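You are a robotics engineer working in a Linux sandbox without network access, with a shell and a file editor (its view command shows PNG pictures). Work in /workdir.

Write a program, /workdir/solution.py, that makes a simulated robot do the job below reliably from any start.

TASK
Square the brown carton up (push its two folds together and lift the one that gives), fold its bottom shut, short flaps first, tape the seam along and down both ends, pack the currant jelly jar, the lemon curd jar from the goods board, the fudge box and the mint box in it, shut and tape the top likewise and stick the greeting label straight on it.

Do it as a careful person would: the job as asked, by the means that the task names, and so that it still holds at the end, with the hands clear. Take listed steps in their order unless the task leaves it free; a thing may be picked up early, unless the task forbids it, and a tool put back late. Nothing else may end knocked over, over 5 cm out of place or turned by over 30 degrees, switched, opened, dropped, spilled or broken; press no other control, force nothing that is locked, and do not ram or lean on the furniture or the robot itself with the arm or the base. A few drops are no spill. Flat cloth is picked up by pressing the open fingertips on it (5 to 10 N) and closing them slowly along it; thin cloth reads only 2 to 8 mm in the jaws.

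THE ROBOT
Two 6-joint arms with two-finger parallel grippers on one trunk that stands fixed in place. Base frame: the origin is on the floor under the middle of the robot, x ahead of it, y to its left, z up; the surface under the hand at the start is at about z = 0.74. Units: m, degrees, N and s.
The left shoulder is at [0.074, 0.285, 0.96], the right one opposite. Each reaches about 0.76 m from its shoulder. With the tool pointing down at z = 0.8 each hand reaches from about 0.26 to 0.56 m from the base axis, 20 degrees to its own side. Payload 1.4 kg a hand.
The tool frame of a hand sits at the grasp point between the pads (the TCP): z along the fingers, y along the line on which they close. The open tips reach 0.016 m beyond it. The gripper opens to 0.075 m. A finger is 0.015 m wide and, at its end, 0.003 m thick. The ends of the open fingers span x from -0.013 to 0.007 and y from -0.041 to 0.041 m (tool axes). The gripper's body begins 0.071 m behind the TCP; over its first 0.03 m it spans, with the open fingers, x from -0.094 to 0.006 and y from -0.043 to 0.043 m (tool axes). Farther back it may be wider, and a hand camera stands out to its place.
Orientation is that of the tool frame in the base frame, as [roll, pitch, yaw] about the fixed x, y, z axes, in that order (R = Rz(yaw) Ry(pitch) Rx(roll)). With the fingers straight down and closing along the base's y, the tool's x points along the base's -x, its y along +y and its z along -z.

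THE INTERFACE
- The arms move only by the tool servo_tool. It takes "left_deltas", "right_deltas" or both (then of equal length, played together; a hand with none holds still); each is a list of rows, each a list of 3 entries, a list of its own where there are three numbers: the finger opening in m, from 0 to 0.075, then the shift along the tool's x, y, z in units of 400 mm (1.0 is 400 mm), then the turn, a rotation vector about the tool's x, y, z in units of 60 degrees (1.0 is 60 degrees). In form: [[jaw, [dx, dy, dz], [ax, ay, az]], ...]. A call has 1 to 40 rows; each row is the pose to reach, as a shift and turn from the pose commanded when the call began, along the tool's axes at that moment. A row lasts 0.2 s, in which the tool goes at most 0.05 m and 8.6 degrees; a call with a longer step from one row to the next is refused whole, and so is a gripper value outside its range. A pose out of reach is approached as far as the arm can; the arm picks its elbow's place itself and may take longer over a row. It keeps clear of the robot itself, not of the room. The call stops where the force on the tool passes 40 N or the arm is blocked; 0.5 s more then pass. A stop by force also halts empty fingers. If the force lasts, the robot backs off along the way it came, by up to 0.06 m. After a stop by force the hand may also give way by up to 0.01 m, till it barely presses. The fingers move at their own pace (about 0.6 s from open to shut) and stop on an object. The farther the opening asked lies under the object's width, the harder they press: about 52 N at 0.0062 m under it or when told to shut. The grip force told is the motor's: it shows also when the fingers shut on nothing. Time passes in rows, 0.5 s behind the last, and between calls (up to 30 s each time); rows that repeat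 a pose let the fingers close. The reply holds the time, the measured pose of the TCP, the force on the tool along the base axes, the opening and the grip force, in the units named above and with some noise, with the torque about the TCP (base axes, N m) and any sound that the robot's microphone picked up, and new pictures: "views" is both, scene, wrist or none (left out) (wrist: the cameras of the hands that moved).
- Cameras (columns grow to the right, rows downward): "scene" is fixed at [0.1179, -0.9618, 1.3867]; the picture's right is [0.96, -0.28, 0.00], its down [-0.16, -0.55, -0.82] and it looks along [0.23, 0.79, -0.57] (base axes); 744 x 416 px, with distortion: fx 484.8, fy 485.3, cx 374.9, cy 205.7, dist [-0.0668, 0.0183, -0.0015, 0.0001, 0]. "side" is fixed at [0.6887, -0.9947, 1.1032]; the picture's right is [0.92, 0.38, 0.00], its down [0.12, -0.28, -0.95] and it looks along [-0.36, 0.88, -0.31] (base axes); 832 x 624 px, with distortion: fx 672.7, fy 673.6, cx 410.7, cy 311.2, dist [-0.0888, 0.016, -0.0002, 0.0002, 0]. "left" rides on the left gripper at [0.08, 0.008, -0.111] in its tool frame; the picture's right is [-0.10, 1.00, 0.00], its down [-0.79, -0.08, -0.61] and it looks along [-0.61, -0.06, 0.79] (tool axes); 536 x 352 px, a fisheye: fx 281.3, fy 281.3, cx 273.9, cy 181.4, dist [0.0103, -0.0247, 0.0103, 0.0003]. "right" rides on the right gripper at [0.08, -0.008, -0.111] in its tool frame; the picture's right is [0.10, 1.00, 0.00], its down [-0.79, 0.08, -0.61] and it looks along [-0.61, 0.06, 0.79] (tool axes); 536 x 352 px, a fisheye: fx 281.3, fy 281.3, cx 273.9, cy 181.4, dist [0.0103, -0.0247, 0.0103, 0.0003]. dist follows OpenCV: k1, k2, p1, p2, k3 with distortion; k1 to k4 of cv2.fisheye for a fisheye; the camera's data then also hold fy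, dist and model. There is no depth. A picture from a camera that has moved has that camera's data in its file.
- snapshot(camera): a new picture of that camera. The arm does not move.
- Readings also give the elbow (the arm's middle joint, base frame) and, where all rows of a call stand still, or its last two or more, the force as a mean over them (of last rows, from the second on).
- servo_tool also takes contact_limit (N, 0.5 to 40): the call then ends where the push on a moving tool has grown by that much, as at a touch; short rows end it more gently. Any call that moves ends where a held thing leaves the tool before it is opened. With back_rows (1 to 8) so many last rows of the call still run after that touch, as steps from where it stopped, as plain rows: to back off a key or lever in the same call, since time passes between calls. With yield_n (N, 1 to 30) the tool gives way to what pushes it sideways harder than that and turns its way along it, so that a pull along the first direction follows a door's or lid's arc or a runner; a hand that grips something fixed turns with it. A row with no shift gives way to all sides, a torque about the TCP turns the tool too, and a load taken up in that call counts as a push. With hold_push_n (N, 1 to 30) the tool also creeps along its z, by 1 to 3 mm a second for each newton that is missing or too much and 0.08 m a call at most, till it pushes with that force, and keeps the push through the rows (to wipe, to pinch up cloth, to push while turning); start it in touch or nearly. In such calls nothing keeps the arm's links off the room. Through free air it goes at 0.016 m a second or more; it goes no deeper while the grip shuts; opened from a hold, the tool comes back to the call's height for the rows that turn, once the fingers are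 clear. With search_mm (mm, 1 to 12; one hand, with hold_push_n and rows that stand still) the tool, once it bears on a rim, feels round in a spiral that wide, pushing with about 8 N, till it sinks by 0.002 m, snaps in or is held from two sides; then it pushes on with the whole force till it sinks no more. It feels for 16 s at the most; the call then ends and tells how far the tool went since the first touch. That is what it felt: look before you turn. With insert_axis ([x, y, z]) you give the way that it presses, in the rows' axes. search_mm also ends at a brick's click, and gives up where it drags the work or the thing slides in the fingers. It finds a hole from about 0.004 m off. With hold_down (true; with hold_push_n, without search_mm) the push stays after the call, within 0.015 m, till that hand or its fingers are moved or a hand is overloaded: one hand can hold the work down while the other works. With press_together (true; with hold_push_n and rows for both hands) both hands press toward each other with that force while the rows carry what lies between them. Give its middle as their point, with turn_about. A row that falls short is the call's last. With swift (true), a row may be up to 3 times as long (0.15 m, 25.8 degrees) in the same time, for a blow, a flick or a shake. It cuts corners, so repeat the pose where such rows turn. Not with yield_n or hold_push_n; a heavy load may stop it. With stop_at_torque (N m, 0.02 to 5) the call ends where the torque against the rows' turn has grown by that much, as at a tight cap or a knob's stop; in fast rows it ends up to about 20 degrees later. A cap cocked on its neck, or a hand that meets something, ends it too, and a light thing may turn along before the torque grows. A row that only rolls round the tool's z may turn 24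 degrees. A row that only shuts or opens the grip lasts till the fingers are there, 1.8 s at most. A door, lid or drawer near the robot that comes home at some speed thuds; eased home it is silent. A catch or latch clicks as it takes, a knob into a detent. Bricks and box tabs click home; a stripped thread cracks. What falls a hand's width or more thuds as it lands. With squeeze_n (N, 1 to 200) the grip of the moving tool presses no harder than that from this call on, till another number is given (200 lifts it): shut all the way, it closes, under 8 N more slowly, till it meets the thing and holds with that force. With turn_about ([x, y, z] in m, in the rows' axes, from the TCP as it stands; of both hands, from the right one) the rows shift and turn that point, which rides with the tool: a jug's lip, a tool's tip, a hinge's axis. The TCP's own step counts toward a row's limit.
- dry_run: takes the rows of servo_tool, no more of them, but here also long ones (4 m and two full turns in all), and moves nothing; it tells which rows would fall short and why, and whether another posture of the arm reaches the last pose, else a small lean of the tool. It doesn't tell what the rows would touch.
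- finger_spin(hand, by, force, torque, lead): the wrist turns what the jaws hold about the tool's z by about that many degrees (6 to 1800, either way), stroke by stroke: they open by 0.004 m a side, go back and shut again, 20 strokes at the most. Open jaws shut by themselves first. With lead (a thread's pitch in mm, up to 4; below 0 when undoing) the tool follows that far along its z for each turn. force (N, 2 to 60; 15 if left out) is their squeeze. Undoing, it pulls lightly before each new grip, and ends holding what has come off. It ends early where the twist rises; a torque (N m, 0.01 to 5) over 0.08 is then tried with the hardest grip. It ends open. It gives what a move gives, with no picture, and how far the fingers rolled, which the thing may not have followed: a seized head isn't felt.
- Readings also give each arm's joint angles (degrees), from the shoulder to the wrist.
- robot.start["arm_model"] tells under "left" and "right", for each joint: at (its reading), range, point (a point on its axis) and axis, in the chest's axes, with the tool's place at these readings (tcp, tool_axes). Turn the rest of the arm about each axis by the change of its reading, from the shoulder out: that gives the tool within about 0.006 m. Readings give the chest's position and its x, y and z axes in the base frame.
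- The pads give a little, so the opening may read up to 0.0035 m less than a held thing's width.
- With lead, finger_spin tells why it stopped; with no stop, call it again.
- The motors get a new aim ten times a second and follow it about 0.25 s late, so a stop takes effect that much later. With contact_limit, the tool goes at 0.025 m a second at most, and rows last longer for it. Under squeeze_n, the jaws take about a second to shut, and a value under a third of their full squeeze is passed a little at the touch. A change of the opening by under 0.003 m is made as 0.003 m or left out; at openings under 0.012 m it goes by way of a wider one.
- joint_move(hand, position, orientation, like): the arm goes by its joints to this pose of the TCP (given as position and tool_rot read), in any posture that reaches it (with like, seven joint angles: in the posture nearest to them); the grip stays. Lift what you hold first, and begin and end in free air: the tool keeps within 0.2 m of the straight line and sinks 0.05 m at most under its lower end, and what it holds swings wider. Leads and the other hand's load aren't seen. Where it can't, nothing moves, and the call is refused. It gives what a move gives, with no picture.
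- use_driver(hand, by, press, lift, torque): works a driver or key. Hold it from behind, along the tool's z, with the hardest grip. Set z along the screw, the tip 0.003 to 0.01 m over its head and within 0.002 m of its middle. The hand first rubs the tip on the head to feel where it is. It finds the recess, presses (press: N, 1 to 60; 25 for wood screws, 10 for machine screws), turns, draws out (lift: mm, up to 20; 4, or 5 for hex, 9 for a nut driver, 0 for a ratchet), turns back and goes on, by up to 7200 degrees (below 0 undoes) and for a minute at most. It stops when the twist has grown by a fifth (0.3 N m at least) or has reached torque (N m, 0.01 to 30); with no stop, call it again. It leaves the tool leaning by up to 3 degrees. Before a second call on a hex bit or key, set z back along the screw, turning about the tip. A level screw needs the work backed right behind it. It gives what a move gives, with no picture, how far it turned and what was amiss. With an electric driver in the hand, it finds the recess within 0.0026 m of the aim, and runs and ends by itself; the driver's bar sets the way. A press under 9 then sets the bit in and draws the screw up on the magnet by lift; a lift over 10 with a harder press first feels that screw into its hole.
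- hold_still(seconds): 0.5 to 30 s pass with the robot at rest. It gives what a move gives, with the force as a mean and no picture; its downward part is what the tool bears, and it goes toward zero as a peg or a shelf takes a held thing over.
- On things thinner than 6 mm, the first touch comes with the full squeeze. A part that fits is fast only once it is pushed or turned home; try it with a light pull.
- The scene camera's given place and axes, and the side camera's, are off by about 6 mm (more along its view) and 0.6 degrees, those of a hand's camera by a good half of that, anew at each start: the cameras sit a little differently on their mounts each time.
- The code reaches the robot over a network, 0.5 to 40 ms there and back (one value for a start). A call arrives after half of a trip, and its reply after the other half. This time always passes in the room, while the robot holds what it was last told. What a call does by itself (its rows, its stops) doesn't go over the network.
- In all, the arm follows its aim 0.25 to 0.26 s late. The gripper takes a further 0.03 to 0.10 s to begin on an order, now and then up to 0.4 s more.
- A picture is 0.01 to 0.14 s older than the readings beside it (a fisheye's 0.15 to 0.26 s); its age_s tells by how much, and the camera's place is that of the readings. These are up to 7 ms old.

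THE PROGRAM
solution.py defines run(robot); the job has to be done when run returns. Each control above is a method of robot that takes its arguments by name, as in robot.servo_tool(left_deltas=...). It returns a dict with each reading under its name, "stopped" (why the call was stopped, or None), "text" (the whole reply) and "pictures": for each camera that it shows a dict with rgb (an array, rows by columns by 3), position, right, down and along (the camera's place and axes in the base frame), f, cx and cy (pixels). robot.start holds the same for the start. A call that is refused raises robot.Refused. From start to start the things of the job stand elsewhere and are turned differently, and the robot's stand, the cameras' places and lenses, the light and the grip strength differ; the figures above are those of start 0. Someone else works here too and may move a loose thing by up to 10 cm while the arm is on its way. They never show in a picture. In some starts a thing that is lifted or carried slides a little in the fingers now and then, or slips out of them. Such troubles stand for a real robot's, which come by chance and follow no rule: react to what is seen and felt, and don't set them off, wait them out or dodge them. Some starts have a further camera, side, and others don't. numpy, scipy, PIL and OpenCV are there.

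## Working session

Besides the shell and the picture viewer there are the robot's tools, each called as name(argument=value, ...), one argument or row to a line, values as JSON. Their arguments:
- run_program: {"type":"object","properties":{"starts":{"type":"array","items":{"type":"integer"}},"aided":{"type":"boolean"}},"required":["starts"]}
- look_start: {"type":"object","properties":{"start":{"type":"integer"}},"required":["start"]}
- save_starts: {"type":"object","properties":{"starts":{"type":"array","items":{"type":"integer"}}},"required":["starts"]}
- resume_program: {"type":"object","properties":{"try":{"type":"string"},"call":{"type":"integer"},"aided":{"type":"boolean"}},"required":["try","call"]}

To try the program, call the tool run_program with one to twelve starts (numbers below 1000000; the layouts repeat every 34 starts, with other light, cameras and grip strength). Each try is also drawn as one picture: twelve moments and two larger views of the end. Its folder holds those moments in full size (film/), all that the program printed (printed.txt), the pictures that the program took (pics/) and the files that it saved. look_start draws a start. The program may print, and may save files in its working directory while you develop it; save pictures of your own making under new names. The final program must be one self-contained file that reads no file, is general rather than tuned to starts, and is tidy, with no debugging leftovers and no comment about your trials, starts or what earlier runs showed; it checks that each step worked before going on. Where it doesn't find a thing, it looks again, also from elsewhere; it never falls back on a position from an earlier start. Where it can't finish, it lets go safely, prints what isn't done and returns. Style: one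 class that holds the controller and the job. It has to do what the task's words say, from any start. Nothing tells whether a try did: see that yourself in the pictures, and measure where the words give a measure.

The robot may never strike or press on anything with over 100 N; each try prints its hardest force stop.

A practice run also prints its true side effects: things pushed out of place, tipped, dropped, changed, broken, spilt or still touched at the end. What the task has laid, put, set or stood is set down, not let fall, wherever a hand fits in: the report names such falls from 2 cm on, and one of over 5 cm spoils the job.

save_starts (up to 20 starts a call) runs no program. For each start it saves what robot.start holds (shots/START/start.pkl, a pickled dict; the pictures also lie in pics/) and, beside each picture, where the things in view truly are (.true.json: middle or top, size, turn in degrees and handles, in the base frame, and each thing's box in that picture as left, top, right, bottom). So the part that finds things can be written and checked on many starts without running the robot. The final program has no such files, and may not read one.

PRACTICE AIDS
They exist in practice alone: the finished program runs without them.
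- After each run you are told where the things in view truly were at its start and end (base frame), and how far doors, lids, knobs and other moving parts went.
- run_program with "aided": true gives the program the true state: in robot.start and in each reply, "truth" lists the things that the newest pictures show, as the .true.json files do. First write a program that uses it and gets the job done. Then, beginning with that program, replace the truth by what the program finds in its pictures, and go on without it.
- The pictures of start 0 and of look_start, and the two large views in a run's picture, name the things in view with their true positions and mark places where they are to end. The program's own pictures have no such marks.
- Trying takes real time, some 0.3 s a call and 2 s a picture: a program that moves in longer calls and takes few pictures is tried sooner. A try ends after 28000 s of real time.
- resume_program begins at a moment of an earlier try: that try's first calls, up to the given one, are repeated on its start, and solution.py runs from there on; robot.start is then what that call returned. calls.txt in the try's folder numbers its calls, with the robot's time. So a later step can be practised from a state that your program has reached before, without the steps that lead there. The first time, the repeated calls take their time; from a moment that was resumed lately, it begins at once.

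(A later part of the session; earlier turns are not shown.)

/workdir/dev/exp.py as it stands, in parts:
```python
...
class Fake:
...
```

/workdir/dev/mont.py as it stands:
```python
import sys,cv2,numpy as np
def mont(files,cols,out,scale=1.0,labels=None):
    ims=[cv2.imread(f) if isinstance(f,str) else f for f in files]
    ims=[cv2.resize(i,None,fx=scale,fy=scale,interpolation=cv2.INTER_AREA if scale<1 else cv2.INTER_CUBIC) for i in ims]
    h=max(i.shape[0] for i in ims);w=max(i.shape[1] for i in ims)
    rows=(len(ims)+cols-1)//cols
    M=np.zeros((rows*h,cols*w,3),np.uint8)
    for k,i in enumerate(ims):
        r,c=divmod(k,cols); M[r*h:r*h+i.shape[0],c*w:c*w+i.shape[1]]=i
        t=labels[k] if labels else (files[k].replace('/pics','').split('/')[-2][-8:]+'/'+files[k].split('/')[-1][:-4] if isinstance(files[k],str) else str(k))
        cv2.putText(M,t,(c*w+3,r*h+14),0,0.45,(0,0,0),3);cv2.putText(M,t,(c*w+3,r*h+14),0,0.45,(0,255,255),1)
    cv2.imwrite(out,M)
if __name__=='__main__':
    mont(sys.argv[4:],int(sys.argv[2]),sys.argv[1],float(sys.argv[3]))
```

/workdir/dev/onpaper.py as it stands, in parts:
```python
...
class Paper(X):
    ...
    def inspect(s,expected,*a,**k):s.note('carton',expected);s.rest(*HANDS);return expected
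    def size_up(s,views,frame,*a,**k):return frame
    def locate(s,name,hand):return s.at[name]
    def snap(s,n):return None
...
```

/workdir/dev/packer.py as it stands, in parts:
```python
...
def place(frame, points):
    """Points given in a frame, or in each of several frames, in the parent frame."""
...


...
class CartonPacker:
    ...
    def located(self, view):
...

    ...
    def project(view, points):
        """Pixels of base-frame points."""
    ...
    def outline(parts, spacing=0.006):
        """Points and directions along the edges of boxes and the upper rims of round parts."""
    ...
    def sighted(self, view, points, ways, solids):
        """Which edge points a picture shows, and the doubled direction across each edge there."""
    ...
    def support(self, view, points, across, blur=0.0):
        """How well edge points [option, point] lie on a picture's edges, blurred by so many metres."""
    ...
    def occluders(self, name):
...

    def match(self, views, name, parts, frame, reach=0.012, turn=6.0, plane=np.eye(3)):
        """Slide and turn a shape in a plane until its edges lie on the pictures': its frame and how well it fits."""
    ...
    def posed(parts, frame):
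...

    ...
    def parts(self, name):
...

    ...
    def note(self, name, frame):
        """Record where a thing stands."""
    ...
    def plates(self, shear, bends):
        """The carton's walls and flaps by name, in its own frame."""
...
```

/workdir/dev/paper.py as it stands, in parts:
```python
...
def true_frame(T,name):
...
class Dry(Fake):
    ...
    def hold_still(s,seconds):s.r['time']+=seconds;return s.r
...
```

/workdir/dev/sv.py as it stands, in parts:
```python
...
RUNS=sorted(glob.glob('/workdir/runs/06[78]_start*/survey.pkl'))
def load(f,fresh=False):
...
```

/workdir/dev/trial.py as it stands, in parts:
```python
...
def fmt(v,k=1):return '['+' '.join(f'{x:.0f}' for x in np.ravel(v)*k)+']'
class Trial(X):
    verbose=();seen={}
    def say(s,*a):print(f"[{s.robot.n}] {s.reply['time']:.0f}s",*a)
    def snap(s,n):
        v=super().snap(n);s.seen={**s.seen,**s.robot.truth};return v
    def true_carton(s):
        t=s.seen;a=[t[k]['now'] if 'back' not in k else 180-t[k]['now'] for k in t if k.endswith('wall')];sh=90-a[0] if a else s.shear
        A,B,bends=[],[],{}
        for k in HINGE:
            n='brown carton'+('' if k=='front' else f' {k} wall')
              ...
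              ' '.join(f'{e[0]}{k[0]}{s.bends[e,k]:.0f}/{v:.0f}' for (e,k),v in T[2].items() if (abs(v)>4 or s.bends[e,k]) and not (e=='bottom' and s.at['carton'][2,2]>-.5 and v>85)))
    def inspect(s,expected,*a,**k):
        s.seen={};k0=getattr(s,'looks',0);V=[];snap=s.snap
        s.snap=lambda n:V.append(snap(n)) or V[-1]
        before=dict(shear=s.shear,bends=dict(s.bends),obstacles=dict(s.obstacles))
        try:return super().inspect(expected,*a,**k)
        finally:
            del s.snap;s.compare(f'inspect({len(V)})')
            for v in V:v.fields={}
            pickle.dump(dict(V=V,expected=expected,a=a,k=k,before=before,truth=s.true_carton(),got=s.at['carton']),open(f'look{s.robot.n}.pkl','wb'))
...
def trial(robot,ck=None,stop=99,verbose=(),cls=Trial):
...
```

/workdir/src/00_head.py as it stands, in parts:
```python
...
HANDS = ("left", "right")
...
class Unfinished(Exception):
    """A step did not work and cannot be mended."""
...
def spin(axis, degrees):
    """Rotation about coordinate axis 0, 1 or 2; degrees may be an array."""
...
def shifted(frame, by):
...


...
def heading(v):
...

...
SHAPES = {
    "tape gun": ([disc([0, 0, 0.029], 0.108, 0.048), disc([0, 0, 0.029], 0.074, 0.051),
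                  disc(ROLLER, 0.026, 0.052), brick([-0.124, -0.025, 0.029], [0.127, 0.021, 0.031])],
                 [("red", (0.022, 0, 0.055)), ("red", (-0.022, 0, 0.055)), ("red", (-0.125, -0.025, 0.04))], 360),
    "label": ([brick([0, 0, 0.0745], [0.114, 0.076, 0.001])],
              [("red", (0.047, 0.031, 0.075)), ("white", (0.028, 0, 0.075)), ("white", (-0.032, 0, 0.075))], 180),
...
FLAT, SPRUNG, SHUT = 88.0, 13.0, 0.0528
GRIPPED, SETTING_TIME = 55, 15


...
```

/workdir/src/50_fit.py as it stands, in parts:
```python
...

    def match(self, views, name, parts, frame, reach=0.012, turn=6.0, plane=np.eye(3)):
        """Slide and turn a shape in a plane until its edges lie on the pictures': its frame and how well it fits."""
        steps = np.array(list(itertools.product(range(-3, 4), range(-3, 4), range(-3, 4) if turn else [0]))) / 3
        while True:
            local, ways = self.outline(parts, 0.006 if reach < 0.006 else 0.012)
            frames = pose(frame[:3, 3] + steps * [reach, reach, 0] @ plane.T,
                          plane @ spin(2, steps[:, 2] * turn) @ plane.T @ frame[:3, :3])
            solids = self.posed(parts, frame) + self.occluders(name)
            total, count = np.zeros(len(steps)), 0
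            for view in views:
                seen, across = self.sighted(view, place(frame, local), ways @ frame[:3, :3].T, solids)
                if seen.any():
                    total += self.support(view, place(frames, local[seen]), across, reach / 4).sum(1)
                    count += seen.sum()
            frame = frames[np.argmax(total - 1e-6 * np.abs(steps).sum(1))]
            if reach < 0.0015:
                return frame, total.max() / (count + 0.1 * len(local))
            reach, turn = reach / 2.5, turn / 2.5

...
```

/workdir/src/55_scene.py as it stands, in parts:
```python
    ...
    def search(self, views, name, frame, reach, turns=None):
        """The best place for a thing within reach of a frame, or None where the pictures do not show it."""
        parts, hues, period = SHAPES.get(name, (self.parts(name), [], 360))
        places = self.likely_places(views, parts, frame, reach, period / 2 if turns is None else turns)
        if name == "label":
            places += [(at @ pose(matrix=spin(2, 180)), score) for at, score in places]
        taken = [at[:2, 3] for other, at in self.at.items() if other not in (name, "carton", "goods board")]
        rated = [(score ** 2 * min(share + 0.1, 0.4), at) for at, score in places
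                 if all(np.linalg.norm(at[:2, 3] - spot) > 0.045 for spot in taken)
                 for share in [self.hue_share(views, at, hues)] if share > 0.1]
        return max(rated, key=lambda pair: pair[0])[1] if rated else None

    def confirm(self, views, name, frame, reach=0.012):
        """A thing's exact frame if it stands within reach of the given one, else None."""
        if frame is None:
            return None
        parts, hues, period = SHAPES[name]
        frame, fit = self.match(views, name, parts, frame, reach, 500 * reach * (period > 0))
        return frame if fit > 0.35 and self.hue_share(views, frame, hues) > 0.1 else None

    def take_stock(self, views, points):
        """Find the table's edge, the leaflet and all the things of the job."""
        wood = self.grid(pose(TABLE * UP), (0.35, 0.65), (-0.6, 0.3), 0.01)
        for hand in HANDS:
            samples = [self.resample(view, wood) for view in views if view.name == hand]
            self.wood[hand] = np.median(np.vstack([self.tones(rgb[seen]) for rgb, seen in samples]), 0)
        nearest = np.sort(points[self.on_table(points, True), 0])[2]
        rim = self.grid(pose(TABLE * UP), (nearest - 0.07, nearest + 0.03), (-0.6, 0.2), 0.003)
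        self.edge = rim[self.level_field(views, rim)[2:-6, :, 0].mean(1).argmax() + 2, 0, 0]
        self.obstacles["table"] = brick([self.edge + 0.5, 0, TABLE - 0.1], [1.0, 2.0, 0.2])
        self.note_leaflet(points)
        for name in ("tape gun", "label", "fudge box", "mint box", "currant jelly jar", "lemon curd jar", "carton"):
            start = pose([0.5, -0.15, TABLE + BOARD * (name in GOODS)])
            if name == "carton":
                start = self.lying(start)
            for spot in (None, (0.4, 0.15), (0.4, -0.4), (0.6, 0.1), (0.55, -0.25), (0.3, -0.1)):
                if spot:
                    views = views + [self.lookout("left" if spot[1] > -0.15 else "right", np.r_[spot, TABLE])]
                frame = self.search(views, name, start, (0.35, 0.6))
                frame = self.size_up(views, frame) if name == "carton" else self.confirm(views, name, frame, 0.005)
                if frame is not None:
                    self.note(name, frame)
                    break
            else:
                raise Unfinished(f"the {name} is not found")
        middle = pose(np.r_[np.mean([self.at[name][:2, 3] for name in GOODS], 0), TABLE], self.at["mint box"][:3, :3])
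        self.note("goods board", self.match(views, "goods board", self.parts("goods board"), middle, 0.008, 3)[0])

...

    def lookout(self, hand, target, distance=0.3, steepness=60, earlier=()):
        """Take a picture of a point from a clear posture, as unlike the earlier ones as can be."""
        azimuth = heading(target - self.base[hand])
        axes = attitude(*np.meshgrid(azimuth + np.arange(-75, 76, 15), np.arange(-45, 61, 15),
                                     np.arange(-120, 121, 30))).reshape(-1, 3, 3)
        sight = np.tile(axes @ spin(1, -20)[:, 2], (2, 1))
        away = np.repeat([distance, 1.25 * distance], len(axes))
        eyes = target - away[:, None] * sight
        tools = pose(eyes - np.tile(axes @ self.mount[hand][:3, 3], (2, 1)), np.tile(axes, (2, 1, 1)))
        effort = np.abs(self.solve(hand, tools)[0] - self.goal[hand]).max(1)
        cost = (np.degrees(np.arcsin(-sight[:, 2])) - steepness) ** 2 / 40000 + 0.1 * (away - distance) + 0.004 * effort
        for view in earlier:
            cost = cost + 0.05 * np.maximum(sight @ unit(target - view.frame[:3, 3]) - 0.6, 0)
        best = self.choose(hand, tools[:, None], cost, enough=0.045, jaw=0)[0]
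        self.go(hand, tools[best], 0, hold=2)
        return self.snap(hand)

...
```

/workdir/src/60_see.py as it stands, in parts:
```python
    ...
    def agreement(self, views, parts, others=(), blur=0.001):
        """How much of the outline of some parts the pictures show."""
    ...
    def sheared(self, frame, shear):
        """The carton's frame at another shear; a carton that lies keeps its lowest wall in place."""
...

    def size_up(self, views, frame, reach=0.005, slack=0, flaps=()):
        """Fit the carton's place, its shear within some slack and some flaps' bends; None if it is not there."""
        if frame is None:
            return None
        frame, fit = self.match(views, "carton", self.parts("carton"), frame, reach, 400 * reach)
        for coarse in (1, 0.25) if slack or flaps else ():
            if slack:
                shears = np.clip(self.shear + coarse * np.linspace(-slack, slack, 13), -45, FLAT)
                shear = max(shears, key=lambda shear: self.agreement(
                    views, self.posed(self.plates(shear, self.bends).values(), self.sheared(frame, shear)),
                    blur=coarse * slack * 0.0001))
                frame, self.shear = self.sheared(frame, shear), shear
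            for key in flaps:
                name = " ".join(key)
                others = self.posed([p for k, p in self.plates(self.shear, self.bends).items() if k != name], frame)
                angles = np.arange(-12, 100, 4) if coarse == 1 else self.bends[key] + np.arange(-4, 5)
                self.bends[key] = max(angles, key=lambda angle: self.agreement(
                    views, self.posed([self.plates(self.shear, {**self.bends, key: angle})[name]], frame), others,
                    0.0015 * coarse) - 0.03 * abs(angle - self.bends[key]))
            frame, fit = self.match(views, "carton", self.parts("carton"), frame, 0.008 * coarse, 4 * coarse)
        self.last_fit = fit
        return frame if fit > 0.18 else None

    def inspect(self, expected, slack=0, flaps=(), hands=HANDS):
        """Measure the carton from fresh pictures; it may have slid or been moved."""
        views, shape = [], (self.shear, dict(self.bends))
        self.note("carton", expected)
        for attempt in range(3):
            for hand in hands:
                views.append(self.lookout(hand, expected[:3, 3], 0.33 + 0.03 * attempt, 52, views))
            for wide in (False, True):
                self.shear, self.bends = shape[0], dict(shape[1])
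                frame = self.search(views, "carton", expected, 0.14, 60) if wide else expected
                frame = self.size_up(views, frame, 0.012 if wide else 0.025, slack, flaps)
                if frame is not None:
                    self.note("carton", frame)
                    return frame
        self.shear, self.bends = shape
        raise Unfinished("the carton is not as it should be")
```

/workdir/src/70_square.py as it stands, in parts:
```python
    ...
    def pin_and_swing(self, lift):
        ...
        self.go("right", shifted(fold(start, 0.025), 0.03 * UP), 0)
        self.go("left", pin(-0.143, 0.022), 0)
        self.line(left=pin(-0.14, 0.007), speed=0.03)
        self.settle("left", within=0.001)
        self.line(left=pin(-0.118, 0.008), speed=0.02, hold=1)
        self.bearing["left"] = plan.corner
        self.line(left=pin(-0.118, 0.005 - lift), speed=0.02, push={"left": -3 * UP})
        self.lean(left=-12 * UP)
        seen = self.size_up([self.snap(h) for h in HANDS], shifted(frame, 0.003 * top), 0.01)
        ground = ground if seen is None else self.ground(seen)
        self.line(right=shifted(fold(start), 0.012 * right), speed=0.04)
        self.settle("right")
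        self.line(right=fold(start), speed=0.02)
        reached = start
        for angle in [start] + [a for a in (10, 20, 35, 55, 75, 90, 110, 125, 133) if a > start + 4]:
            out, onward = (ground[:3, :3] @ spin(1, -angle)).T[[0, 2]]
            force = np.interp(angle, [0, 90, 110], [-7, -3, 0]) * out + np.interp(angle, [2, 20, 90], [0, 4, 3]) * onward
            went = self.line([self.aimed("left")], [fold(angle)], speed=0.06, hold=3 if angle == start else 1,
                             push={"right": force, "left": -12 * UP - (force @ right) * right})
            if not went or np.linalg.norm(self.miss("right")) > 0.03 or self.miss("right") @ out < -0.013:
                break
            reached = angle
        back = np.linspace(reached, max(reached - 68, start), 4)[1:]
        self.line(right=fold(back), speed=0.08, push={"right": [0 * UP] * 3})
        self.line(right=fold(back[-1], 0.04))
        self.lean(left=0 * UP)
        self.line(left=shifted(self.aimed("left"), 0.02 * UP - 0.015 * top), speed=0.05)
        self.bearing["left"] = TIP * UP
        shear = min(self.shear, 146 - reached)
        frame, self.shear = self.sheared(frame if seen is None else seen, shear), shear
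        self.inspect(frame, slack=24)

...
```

run_program(
  starts=[3],
  aided=true,
)

```text
start 3: the program ran to its end; ended at 135 s after 67 calls; force stops 0; side effects: none; picture: runs/069_start3/film.png
truly, at the start (base frame, m): brown carton middle [0.469, -0.156, 0.742], turned -86.0 degrees; currant jelly jar middle [0.5, 0.061, 0.784], turned 170.0 degrees; brown carton inside top [0.425, -0.159, 0.818], turned -86.0 degrees; lemon curd jar middle [0.411, 0.077, 0.784], turned 170.0 degrees; fudge box middle [0.516, 0.155, 0.769], turned 170.0 degrees; mint box middle [0.427, 0.17, 0.769], turned 170.0 degrees; greeting label middle [0.71, 0.081, 0.815], turned -79.0 degrees; brown carton left bottom flap middle [0.382, -0.132, 0.748], turned to 0.0 degrees (shut 90.0, open 0.0); brown carton front bottom flap middle [0.38, -0.162, 0.742], turned to 0.0 degrees (shut 90.0, open 0.0); brown carton left wall middle [0.467, -0.126, 0.748], turned to 2.0 degrees (shut 90.0, open 0.0); brown carton back bottom flap middle [0.391, -0.312, 0.751], turned to 0.0 degrees (shut 90.0, open 0.0); brown carton right bottom flap middle [0.397, -0.341, 0.744], turned to -0.0 degrees (shut 90.0, open 0.0); brown carton left top flap middle [0.552, -0.12, 0.748], turned to 0.0 degrees (shut 90.0, open 0.0); goods board middle [0.463, 0.115, 0.744], turned 170.0 degrees; brown carton back wall middle [0.479, -0.305, 0.751], turned to 178.0 degrees (shut 90.0, open 0.0); brown carton front top flap middle [0.558, -0.15, 0.742], turned to 0.0 degrees (shut 90.0, open 0.0)
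truly, at the end (base frame, m): brown carton middle [0.474, -0.157, 0.742], turned -86.0 degrees; currant jelly jar middle [0.5, 0.061, 0.784], turned 170.0 degrees; brown carton inside top [0.43, -0.16, 0.819], turned -86.0 degrees; lemon curd jar middle [0.411, 0.077, 0.784], turned 170.0 degrees; fudge box middle [0.516, 0.155, 0.769], turned 170.0 degrees; mint box middle [0.427, 0.17, 0.769], turned 170.0 degrees; greeting label middle [0.71, 0.081, 0.815], turned -79.0 degrees; brown carton back bottom flap middle [0.39, -0.225, 0.882], turned to -0.1 degrees (shut 90.0, open 0.0); brown carton left wall middle [0.47, -0.082, 0.813], turned to 65.1 degrees (shut 90.0, open 0.0); brown carton left bottom flap middle [0.385, -0.087, 0.813], turned to 0.3 degrees (shut 90.0, open 0.0); brown carton left top flap middle [0.554, -0.076, 0.812], turned to 0.0 degrees (shut 90.0, open 0.0); goods board middle [0.463, 0.115, 0.744], turned 170.0 degrees; brown carton back wall middle [0.478, -0.22, 0.882], turned to 114.9 degrees (shut 90.0, open 0.0); brown carton front bottom flap middle [0.386, -0.163, 0.742], turned to -0.1 degrees (shut 90.0, open 0.0); brown carton right bottom flap middle [0.399, -0.301, 0.81], turned to -1.5 degrees (shut 90.0, open 0.0); brown carton back top flap middle [0.567, -0.214, 0.882], turned to 0.0 degrees (shut 90.0, open 0.0)
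truly, parts that move: brown carton left bottom flap turns from 90 (shut) to 0 (open) degrees: 0 at the start, 0 to 0.3 on the way, 0.3 at the end; brown carton front bottom flap turns from 90 (shut) to 0 (open) degrees: 0 at the start, -0.2 to 2 on the way, -0.1 at the end; brown carton left wall turns from 90 (shut) to 0 (open) degrees: 2 at the start, 2 to 134.7 on the way, 65.1 at the end; brown carton back bottom flap turns from 90 (shut) to 0 (open) degrees: 0 at the start, -1.1 to 0 on the way, -0.1 at the end; brown carton right bottom flap turns from 90 (shut) to 0 (open) degrees: -0 at the start, -2.3 to 5.6 on the way, -1.5 at the end; brown carton left top flap turns from 90 (shut) to 0 (open) degrees: 0 at the start, 0 to 0 on the way, 0 at the end; brown carton back wall turns from 90 (shut) to 0 (open) degrees: 178 at the start, 45.3 to 178 on the way, 114.9 at the end; brown carton front top flap turns from 90 (shut) to 0 (open) degrees: 0 at the start, 0 to 0.1 on the way, 0.1 at the end
[29] 36s flat [478 -233 746] -86 err [4 -2 -0] [-0 -0 -0] shear 88/88 fit 0.38 
[29] 36s CK s0
[32] 78s pin_and_swing:1311 l[333 -190 751] e[1 -2 4] r0 w0.0
[35] 84s pin_and_swing:1313 l[352 -187 749] e[-2 -0 1] r0 w0.0
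[36] 85s pin_and_swing:1315 l[353 -188 748] e[-2 -1 4] r0 w0.0
[37] 86s pin_and_swing:1316 l[354 -187 750] e[-1 0 5] r0 w0.0
[40] 89s pin_and_swing:1319 r[386 -429 747] e[-1 -0 1] r0 w0.0
[41] 90s pin_and_swing:1321 r[383 -418 743] e[-2 -1 -3] r0 w0.0
[42] 91s pin_and_swing:1326 l[350 -187 749] e[-5 -0 4] r1 w0.0 r[382 -419 743] e[-3 -2 -3] r1 w0.0
[43] 92s pin_and_swing:1326 l[350 -187 749] e[-5 -0 4] r1 w0.0 r[382 -418 763] e[-3 -3 -4] r1 w0.0
[44] 94s pin_and_swing:1326 l[350 -187 749] e[-5 -0 4] r1 w0.0 r[382 -409 795] e[-3 -1 3] r1 w0.0
[45] 95s pin_and_swing:1326 l[350 -188 749] e[-5 -0 4] r1 w0.0 r[379 -389 829] e[-5 1 2] r1 w0.0
[46] 97s pin_and_swing:1326 l[350 -188 749] e[-4 -1 4] r1 w0.0 r[374 -347 866] e[-8 6 2] r3 w0.0
[47] 99s pin_and_swing:1326 l[351 -188 749] e[-4 -1 4] r1 w0.0 r[373 -298 885] e[-7 7 -1] r3 w0.0
[48] 100s pin_and_swing:1326 l[351 -188 749] e[-3 -1 4] r1 w0.0 r[375 -263 884] e[-3 4 -8] r1 w0.0
[49] 102s pin_and_swing:1326 l[352 -188 749] e[-3 -1 4] r1 w0.0 r[374 -210 880] e[-3 6 -2] r1 w0.0
[50] 104s pin_and_swing:1326 l[352 -188 749] e[-3 -1 5] r1 w0.0 r[373 -179 862] e[-2 2 -2] r1 w0.0
[51] 105s pin_and_swing:1326 l[352 -188 749] e[-2 -0 5] r1 w0.0 r[372 -163 849] e[-2 2 -2] r0 w0.0
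[52] 108s pin_and_swing:1332 r[382 -329 878] e[0 1 1] r0 w0.0
[53] 109s pin_and_swing:1333 r[383 -366 895] e[-1 -0 1] r0 w0.0
[54] 110s pin_and_swing:1334 l[354 -188 748] e[-1 -1 3] r1 w0.0
[55] 111s pin_and_swing:1335 l[338 -185 758] e[-1 3 -7] r1 w0.0
[67] 135s inspect(6) [481 -174 817] -87 err [4 14 5] [-0 0 -1] shear 13/25 fit 0.09 
[67] 135s FAILED squaring the carton Unfinished('the carton is not as it should be') ['square:1348', 'pin_and_swing:1339', 'inspect:34', 'inspect:1205']
[67] 135s CK failed
```

```bash
cd /workdir; cat > dev/lk.py <<'E'
"replay a saved inspect"
import sys,glob;sys.path.insert(0,'/workdir/dev')
from trial import *
from mont import mont
def get(f):
    d=SimpleNamespace(**pickle.load(open(f,'rb')));run=os.path.dirname(f)
    b=Trial(Fake(3),os.path.basename(run)+'/'+os.path.basename(sorted(glob.glob(run+'/s[0-9]*.pkl')+glob.glob(run+'/failed.pkl'))[0])[:-4])
    b.__dict__.update(d.before);b.bends=dict(b.bends);b.note('carton',d.expected);return b,d
def paint(b,v,parts,col=(0,255,0),im=None):
    im=v.rgb[...,::-1].copy() if im is None else im;p,w=b.outline(parts,.004);seen,_=b.sighted(v,p,w,list(parts)+b.occluders('carton'))
    for u in b.project(v,p[seen]):cv2.circle(im,tuple(np.int32(u).tolist()),0,col,-1)
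    return im
if __name__=='__main__':
    b,d=get(glob.glob(f'/workdir/runs/{sys.argv[1]}*/look{sys.argv[2]}.pkl')[0]);F,sh,be=d.truth
    P=b.posed(b.plates(sh,{**b.bends,**be}).values(),F)
    mont([paint(b,v,P) for v in d.V],3,'/workdir/tmp/m1.png',1,[v.name for v in d.V])
    b.shear=sh;b.bends.update(be)
    for v in d.V:
        t=time.time();G,fit=b.match([v],'carton',b.parts('carton'),F,.008,3);print(v.name,round(fit,2),fmt((G-F)[:3,3],1e3),round(time.time()-t,1))
E
python3 dev/lk.py 069 67
```

```text
left 0.36 [2 -4 0] 0.1
right 0.32 [4 -3 0] 0.1
left 0.37 [4 -3 0] 0.1
right 0.35 [5 -5 0] 0.1
left 0.37 [2 -2 0] 0.1
right 0.32 [2 -1 0] 0.2
```

View /workdir/tmp/m1.png

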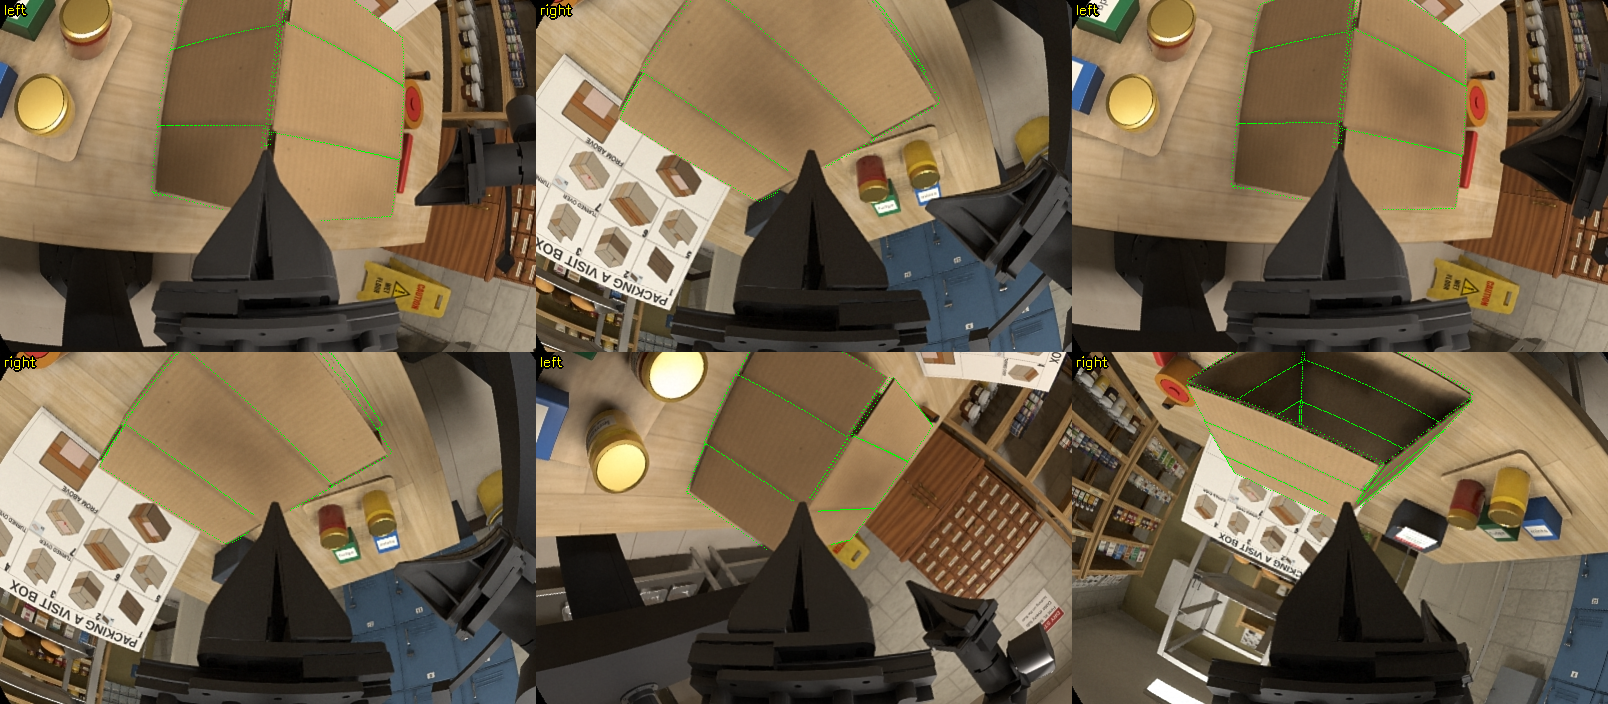

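```bash
cd /workdir; python3 - <<'E'
s=open('src/60_see.py').read()
old=s[s.index("    def size_up("):s.index("    def inspect(")]
new='''    def size_up(self, views, frame, reach=0.005, slack=0, flaps=()):
        """Fit the carton's place, its shear within some slack and some flaps' bends: its frame and how well it fits."""
        def fitted(shear, finest):
            parts = list(self.plates(shear, self.bends).values())
            return self.match(views, "carton", parts, self.sheared(frame, shear), reach, 400 * reach, finest) + (shear,)

        for step, finest in ((7, 0.011), (2, 0.003)):
            shears = np.unique(np.clip(self.shear + step * np.arange(-(slack // step), slack // step + 1), -45, FLAT))
            frame, fit, self.shear = max((fitted(shear, finest) for shear in shears), key=lambda found: found[1])
            reach, slack = min(reach, 0.006), min(slack, 4)
            for key in flaps:
                name = " ".join(key)
                others = self.posed([p for k, p in self.plates(self.shear, self.bends).items() if k != name], frame)
                angles = np.arange(-12, 100, 4) if step > 2 else self.bends[key] + np.arange(-5, 6)
                self.bends[key] = max(angles, key=lambda angle: self.agreement(
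                    views, self.posed([self.plates(self.shear, {**self.bends, key: angle})[name]], frame), others,
                    0.0002 * step) - 0.03 * abs(angle - self.bends[key]))
        return fitted(self.shear, 0.0015)[:2]

'''
s=s.replace(old,new)
old=s[s.index("    def inspect("):]
new='''    def inspect(self, expected, slack=0, flaps=(), hands=HANDS):
        """Measure the carton from fresh pictures; it may have slid or been moved."""
        views, shape = [], (self.shear, self.bends)
        self.note("carton", expected)
        for attempt in range(3):
            for hand in hands:
                views.append(self.lookout(hand, expected[:3, 3], 0.33 + 0.03 * attempt, 52, views, 28))
            for wide in (False, True):
                self.shear, self.bends = shape[0], dict(shape[1])
                frame = self.search(views, "carton", expected, 0.14, 60) if wide else expected
                frame, fit = self.size_up(views, frame, 0.012 if wide else 0.025, slack + 20 * attempt * (slack > 0), flaps)
                self.last_fit = fit
                if fit > SURE:
                    self.note("carton", frame)
                    return
        self.shear, self.bends = shape
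        raise Unfinished("the carton is not as it should be")
'''
s=s.replace(old,new)
open('src/60_see.py','w').write(s)
s=open('src/50_fit.py').read()
s=s.replace("turn=6.0, plane=np.eye(3)):","turn=6.0, finest=0.0015, plane=np.eye(3)):").replace("if reach < 0.0015:","if reach < finest:")
open('src/50_fit.py','w').write(s)
s=open('src/55_scene.py').read()
s=s.replace('''                frame = self.size_up(views, frame) if name == "carton" else self.confirm(views, name, frame, 0.005)
''','''                frame = self.confirm(views, name, frame, 0.005)
''').replace('''        parts, hues, period = SHAPES[name]
        frame, fit = self.match(views, name, parts, frame, reach, 500 * reach * (period > 0))
        return frame if fit > 0.35 and''','''        parts, hues, period = SHAPES.get(name, (self.parts(name), [], 360))
        frame, fit = self.match(views, name, parts, frame, reach, 500 * reach * (period > 0))
        return frame if fit > (0.35 if hues else SURE) and''')
s=s.replace("steepness=60, earlier=()):","steepness=60, earlier=(), dip=20):").replace("spin(1, -20)[:, 2]","spin(1, -dip)[:, 2]")
open('src/55_scene.py','w').write(s)
s=open('src/00_head.py').read()
s=s.replace("GRIPPED, SETTING_TIME = 55, 15","GRIPPED, SETTING_TIME = 55, 15\nSURE = 0.2")
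open('src/00_head.py','w').write(s)
s=open('src/70_square.py').read()
s=s.replace('''        seen = self.size_up([self.snap(h) for h in HANDS], shifted(frame, 0.003 * top), 0.01)
        ground = ground if seen is None else self.ground(seen)
''','''        seen, fit = self.size_up([self.snap(h) for h in HANDS], shifted(frame, 0.003 * top), 0.01)
        if fit > SURE:
            frame, ground = seen, self.ground(seen)
''').replace("self.sheared(frame if seen is None else seen, shear)","self.sheared(frame, shear)")
s=s.replace('''            reached = angle
''','''            reached = angle
        else:
            self.robot.hold_still(seconds=SETTING_TIME)
''').replace("self.inspect(frame, slack=24)","self.inspect(frame, slack=21)")
open('src/70_square.py','w').write(s)
s=open('dev/trial.py').read()
s=s.replace('''print(f"[{s.robot.n}] {s.reply['time']:.0f}s",*a)''','''print(f"[{s.robot.n}] {s.reply['time']:.0f}s"+(f" real {time.time()-T0:.0f} cpu {time.process_time():.0f}" if a[0]=='CK' else ''),*a)''').replace("class Trial(X):\n    verbose=();","T0=time.time()\nclass Trial(X):\n    last_fit=0;verbose=();")
open('dev/trial.py','w').write(s)
s=open('dev/onpaper.py').read()
s=s.replace("return frame\n","return frame,1\n")
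open('dev/onpaper.py','w').write(s)
E
cat > tmp/o.py <<'E'
import sys;sys.path.insert(0,'/workdir/dev')
from lk import *
b,d=get('/workdir/runs/069_start3/look67.pkl');F,sh,be=d.truth
for V in (d.V[:2],d.V[2:4],d.V[4:]):
    b.shear=13;t=time.time();G,fit=b.size_up(V,d.expected,.025,21);print(fmt((G-F)[:3,3],1e3),b.shear,sh,fit,time.time()-t)
t=time.time();G=b.search(d.V[:2],'carton',d.expected,.14,60);print(fmt((G-F)[:3,3],1e3),heading(G[:3,0]),time.time()-t)
E
python3 tmp/o.py; nproc; uptime
```

```text
[4 -3 -0] 25.0 24.900000000000006 0.3655933264717025 1.123304843902588
[5 -4 -0] 25.0 24.900000000000006 0.3703011229644918 1.0561792850494385
[2 -2 -0] 25.0 24.900000000000006 0.3614183373650311 1.3720979690551758
[1 2 5] -88.47336795556677 0.24698615074157715
2
 09:41:22 up  5:47,  0 users,  load average: 0.26, 0.37, 0.64
```

```bash
cd /workdir; cat > solution.py <<'E'
import sys;sys.path.insert(0,'/workdir/dev')
from trial import *
def run(robot):
    trial(robot,'069_start3/s0',verbose=('carry','take_flap','fold_long'))
E
```

```text
(no output)
```

resume_program(
  try="069_start3",
  call=29,
  aided=true,
)

```text
start 3: the program ran to its end; ended at 548 s after 202 calls; force stops 0; side effects: none; picture: runs/070_start3/film.png
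truly, at the start (base frame, m): brown carton middle [0.469, -0.156, 0.742], turned -86.0 degrees; currant jelly jar middle [0.5, 0.061, 0.784], turned 170.0 degrees; brown carton inside top [0.425, -0.159, 0.818], turned -86.0 degrees; lemon curd jar middle [0.411, 0.077, 0.784], turned 170.0 degrees; fudge box middle [0.516, 0.155, 0.769], turned 170.0 degrees; mint box middle [0.427, 0.17, 0.769], turned 170.0 degrees; greeting label middle [0.71, 0.081, 0.815], turned -79.0 degrees; brown carton left bottom flap middle [0.382, -0.132, 0.748], turned to 0.0 degrees (shut 90.0, open 0.0); brown carton front bottom flap middle [0.38, -0.162, 0.742], turned to 0.0 degrees (shut 90.0, open 0.0); brown carton left wall middle [0.467, -0.126, 0.748], turned to 2.0 degrees (shut 90.0, open 0.0); brown carton back bottom flap middle [0.391, -0.312, 0.751], turned to 0.0 degrees (shut 90.0, open 0.0); brown carton right bottom flap middle [0.397, -0.341, 0.744], turned to -0.0 degrees (shut 90.0, open 0.0); brown carton left top flap middle [0.552, -0.12, 0.748], turned to 0.0 degrees (shut 90.0, open 0.0); goods board middle [0.463, 0.115, 0.744], turned 170.0 degrees; brown carton back wall middle [0.479, -0.305, 0.751], turned to 178.0 degrees (shut 90.0, open 0.0); brown carton front top flap middle [0.558, -0.15, 0.742], turned to 0.0 degrees (shut 90.0, open 0.0)
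truly, at the end (base frame, m): brown carton middle [0.534, -0.156, 0.866], turned 104.0 degrees; currant jelly jar middle [0.5, 0.061, 0.784], turned 170.0 degrees; brown carton inside top [0.46, -0.174, 0.911], turned 104.0 degrees; lemon curd jar middle [0.411, 0.077, 0.784], turned 170.0 degrees; fudge box middle [0.516, 0.155, 0.769], turned 170.0 degrees; mint box middle [0.427, 0.17, 0.769], turned 170.0 degrees; greeting label middle [0.71, 0.081, 0.815], turned -79.0 degrees; brown carton back bottom flap middle [0.383, -0.175, 0.955], turned to 1.4 degrees (shut 90.0, open 0.0); brown carton left bottom flap middle [0.483, -0.27, 0.951], turned to -0.7 degrees (shut 90.0, open 0.0); brown carton back wall middle [0.382, -0.175, 0.866], turned to 96.8 degrees (shut 90.0, open 0.0); brown carton right bottom flap middle [0.433, -0.061, 0.951], turned to -1.3 degrees (shut 90.0, open 0.0); brown carton left wall middle [0.483, -0.269, 0.866], turned to 83.2 degrees (shut 90.0, open 0.0); brown carton right wall middle [0.433, -0.062, 0.866], turned to 83.2 degrees (shut 90.0, open 0.0); brown carton front bottom flap middle [0.533, -0.156, 0.955], turned to 1.0 degrees (shut 90.0, open 0.0); brown carton back top flap middle [0.381, -0.175, 0.778], turned to -0.6 degrees (shut 90.0, open 0.0); brown carton left top flap middle [0.483, -0.269, 0.781], turned to -0.0 degrees (shut 90.0, open 0.0)
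truly, parts that move: brown carton left bottom flap turns from 90 (shut) to 0 (open) degrees: 0 at the start, -11.1 to 0.6 on the way, -0.7 at the end; brown carton front bottom flap turns from 90 (shut) to 0 (open) degrees: 0 at the start, -0.1 to 2.5 on the way, 1 at the end; brown carton left wall turns from 90 (shut) to 0 (open) degrees: 2 at the start, 2 to 135 on the way, 83.2 at the end; brown carton back bottom flap turns from 90 (shut) to 0 (open) degrees: 0 at the start, -1.1 to 10.1 on the way, 1.4 at the end; brown carton right bottom flap turns from 90 (shut) to 0 (open) degrees: -0 at the start, -2.2 to 5.6 on the way, -1.3 at the end; brown carton left top flap turns from 90 (shut) to 0 (open) degrees: 0 at the start, 0 to 0 on the way, -0 at the end; brown carton back wall turns from 90 (shut) to 0 (open) degrees: 178 at the start, 45 to 178 on the way, 96.8 at the end; brown carton front top flap turns from 90 (shut) to 0 (open) degrees: 0 at the start, 0 to 1.9 on the way, 1.2 at the end
4 -0] [-0 0 -0] shear 22/23 fit 0.45 
[114] 262s inspect(2) [481 -190 813] -87 err [3 -4 0] [-0 0 -0] shear 22/22 fit 0.49 
[141] 330s inspect(2) [488 -180 814] -90 err [4 -4 -0] [-0 0 -0] shear 20/20 fit 0.47 
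[141] 330s real 590 cpu 73 CK s1
[144] 346s take_flap:1414 r[389 -84 817] e[1 0 2] r0 w60.4
[145] 350s take_flap:1417 r[396 -76 823] e[7 7 8] r3 w3.1
[146] 351s take_flap:1418 r[396 -76 823] e[7 7 8] r3 w3.0
[147] 353s carry:1439 r[390 -84 856] e[2 -1 1] r1 w2.9
[149] 362s carry:1442 r[488 -272 969] e[-0 0 5] r0 w2.9
[155] 372s inspect(2) [453 -183 867] 130 err [-44 -23 1] [0 -0 28] shear 31/4 fit 0.23 
[155] 372s real 662 cpu 78 CK s2
[158] 382s take_flap:1414 r[471 -275 992] e[9 0 21] r4 w30.0
[160] 386s take_flap:1418 r[472 -273 993] e[10 2 22] r5 w0.0
[166] 396s inspect(2) [489 -175 867] 124 err [-24 -19 1] [-0 -0 18] shear 24/7 fit 0.22 bl-1/1
[169] 407s take_flap:1414 r[546 -265 964] e[-1 0 -0] r0 w40.0
[170] 409s take_flap:1418 r[548 -265 965] e[0 0 1] r0 w2.6
[171] 410s carry:1439 r[547 -265 1001] e[-0 0 -3] r1 w2.6
[173] 412s carry:1442 r[488 -273 966] e[-1 0 2] r0 w2.6
[179] 423s inspect(2) [315 -184 867] 108 err [-143 -18 1] [0 -0 4] shear 13/7 fit 0.26 bl-1/-1
[183] 437s take_flap:1414 r[346 -287 963] e[-1 -0 -1] r0 w40.0
[184] 439s take_flap:1418 r[347 -287 961] e[-1 -1 -2] r1 w0.0
[190] 450s inspect(2) [310 -159 867] 103 err [-148 6 1] [0 -0 -1] shear 24/7 fit 0.20 bl-1/-1
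[193] 460s take_flap:1414 r[333 -264 963] e[-1 -0 -0] r1 w40.0
[194] 462s take_flap:1418 r[332 -264 963] e[-1 -0 -1] r1 w0.0
[200] 473s inspect(2) [310 -159 867] 103 err [-148 6 1] [0 -0 -1] shear 24/7 fit 0.27 bl-1/-1
[203] 484s take_flap:1414 r[331 -265 965] e[-1 -1 1] r1 w40.0
[204] 486s take_flap:1418 r[331 -265 964] e[-1 -1 -0] r0 w0.0
[210] 498s inspect(2) [309 -158 867] 102 err [-149 8 1] [0 -0 -1] shear 24/7 fit 0.26 bl-1/-1
[214] 511s take_flap:1414 r[330 -263 964] e[-1 -1 0] r1 w40.0
[215] 512s take_flap:1418 r[330 -263 964] e[-1 -1 -0] r1 w0.0
[221] 524s inspect(2) [311 -163 867] 104 err [-147 2 1] [0 -0 0] shear 26/7 fit 0.29 bl-1/-1
[224] 535s take_flap:1414 r[335 -268 964] e[-1 -0 0] r1 w40.0
[225] 536s take_flap:1418 r[335 -269 964] e[-1 -1 -0] r1 w0.0
[231] 548s inspect(2) [314 -143 867] 102 err [-144 22 1] [0 -0 -2] shear 35/7 fit 0.28 bl-1/-1
[231] 548s FAILED folding its bottom Unfinished('the carton cannot be stood where it is to be worked on') ['<lambda>:1628', 'fold:1606', 'keep_in_place:1615', 'bring:1462']
[231] 548s real 913 cpu 97 CK failed
```

```bash
cd /workdir; head -8 runs/070_start3/printed.txt; for r in runs/068_* runs/067_*; do echo $r $(stat -c '%y' $r/survey.pkl | cut -c12-19) $(stat -c '%y' $r/solution.py | cut -c12-19); done; ls -l --time-style=full-iso runs/070_start3/*.pkl | awk '{print $7,$9}' | sort | cut -c1-8,19- | tr '\n' ' '; python3 dev/lk.py 070 155
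```

```text
[60] 117s inspect(2) [480 -192 813] -87 err [4 -5 1] [-0 0 -0] shear 23/24 fit 0.46 
[87] 187s inspect(2) [481 -190 813] -87 err [4 -4 -0] [-0 0 -0] shear 22/23 fit 0.45 
[114] 262s inspect(2) [481 -190 813] -87 err [3 -4 0] [-0 0 -0] shear 22/22 fit 0.49 
[141] 330s inspect(2) [488 -180 814] -90 err [4 -4 -0] [-0 0 -0] shear 20/20 fit 0.47 
[141] 330s real 590 cpu 73 CK s1
[144] 346s take_flap:1414 r[389 -84 817] e[1 0 2] r0 w60.4
[145] 350s take_flap:1417 r[396 -76 823] e[7 7 8] r3 w3.1
[146] 351s take_flap:1418 r[396 -76 823] e[7 7 8] r3 w3.0
runs/068_start40 08:52:02 08:51:09
runs/068_start44 08:52:02 08:51:08
runs/068_start52 08:51:16 08:50:15
runs/068_start57 08:51:14 08:50:16
runs/068_start61 08:51:18 08:50:15
runs/068_start66 08:51:18 08:50:14
runs/067_start0 08:45:25 08:44:28
runs/067_start1 08:45:28 08:44:31
runs/067_start2 08:45:24 08:44:30
runs/067_start3 08:45:30 08:44:31
09:45:45 runs/070_start3/look60.pkl 09:47:43 runs/070_start3/look87.pkl 09:49:53 runs/070_start3/look114.pkl 09:52:00 runs/070_start3/look141.pkl 09:52:00 runs/070_start3/s1.pkl 09:53:12 runs/070_start3/look155.pkl 09:53:12 runs/070_start3/s2.pkl 09:53:51 runs/070_start3/look166.pkl 09:54:34 runs/070_start3/look179.pkl 09:55:13 runs/070_start3/look190.pkl 09:55:48 runs/070_start3/look200.pkl 09:56:19 runs/070_start3/look210.pkl 09:56:54 runs/070_start3/look221.pkl 09:57:23 runs/070_start3/look231.pkl 09:57:23 runs/070_start3/failed.pkl left 0.56 [6 -1 0] 0.3
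right 0.64 [3 -6 0] 0.2
```

View /workdir/tmp/m1.png

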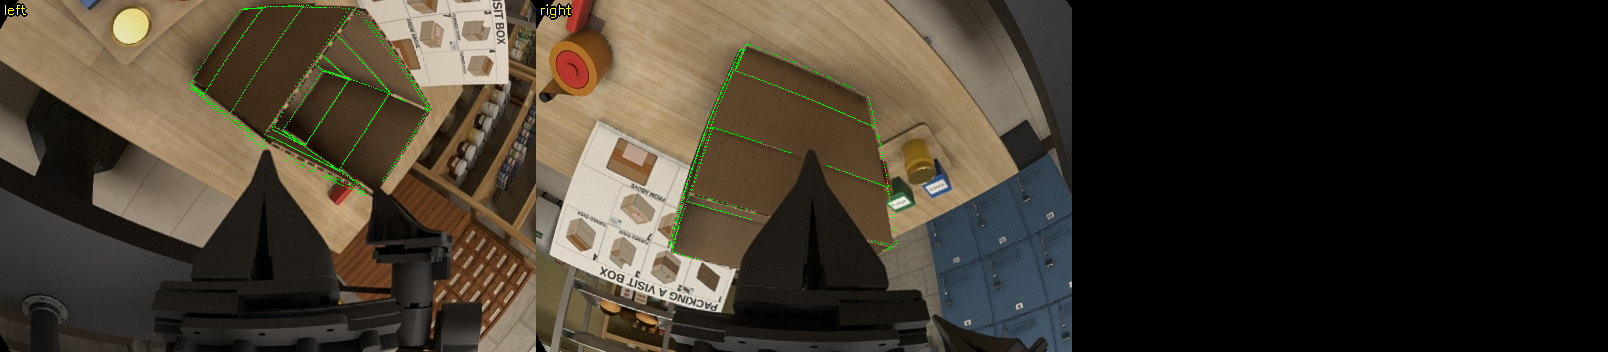

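```bash
cd /workdir; cat > tmp/o.py <<'E'
import sys;sys.path.insert(0,'/workdir/dev')
from lk import *
import sv
def stats(b,V,F):
    F=b.match(V,'carton',b.parts('carton'),F,.008,3)[0]
    P=b.parts('carton');p,w=b.outline(P);o=''
    hinge=(np.abs(np.abs(p[:,2])-.049)<.004)&(np.abs(w[:,2])<.1);rim=(np.abs(p[:,2])>.1)&(np.abs(w[:,2])<.1);fold=(np.abs(w[:,2])>.9)&(np.abs(p[:,2])<.05)
    for n,k in(('hinge',hinge),('rim',rim),('fold',fold),('side',~hinge&~rim&~fold)):
        t=[]
        for v in V:
            seen,ac=b.sighted(v,place(F,p[k]),w[k]@F[:3,:3].T,b.posed(P,F)+b.occluders('carton'))
            if seen.any():t+=list(b.support(v,place(F,p[k])[None,seen],ac)[0])
        o+=f' {n} {np.mean(t):.2f}({len(t)})'
    print(o)
for f in(60,141,155,166,200):
    b,d=get(f'/workdir/runs/070_start3/look{f}.pkl');F,b.shear,be=d.truth;stats(b,d.V,F)
for f in sv.RUNS[3:6]:
    b=sv.load(f);stats(b,[b.located(v) for v in b.V if v.name in HANDS],true_frame(b.T,'carton'))
E
python3 tmp/o.py
```

```text
 hinge 0.05(435) rim 0.86(274) fold 1.06(143) side 0.98(215)
 hinge 0.07(436) rim 0.89(281) fold 0.95(150) side 0.87(201)
 hinge 0.36(586) rim 0.84(411) fold 0.81(241) side 0.73(421)
 hinge 0.58(462) rim 0.47(401) fold 0.89(142) side 0.74(207)
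 hinge 0.43(416) rim 0.80(350) fold 0.82(132) side 0.99(165)Traceback (most recent call last):
  File "/workdir/tmp/o.py", line 18, in <module>
    b=sv.load(f);stats(b,[b.located(v) for v in b.V if v.name in HANDS],true_frame(b.T,'carton'))
                 ~~~~~^^^^^^^^^^^^^^^^^^^^^^^^^^^^^^^^^^^^^^^^^^^^^^^^^^^^^^^^^^^^^^^^^^^^^^^^^^^
  File "/workdir/tmp/o.py", line 5, in stats
    F=b.match(V,'carton',b.parts('carton'),F,.008,3)[0]
      ~~~~~~~^^^^^^^^^^^^^^^^^^^^^^^^^^^^^^^^^^^^^^^
  File "/workdir/dev/packer.py", line 944, in match
    total += self.support(view, place(frames, local[seen]), across, reach / 4).sum(1)
             ~~~~~~~~~~~~^^^^^^^^^^^^^^^^^^^^^^^^^^^^^^^^^^^^^^^^^^^^^^^^^^^^^
  File "/workdir/dev/packer.py", line 921, in support
    if not view.fields:
           ^^^^^^^^^^^
AttributeError: 'types.SimpleNamespace' object has no attribute 'fields'
```

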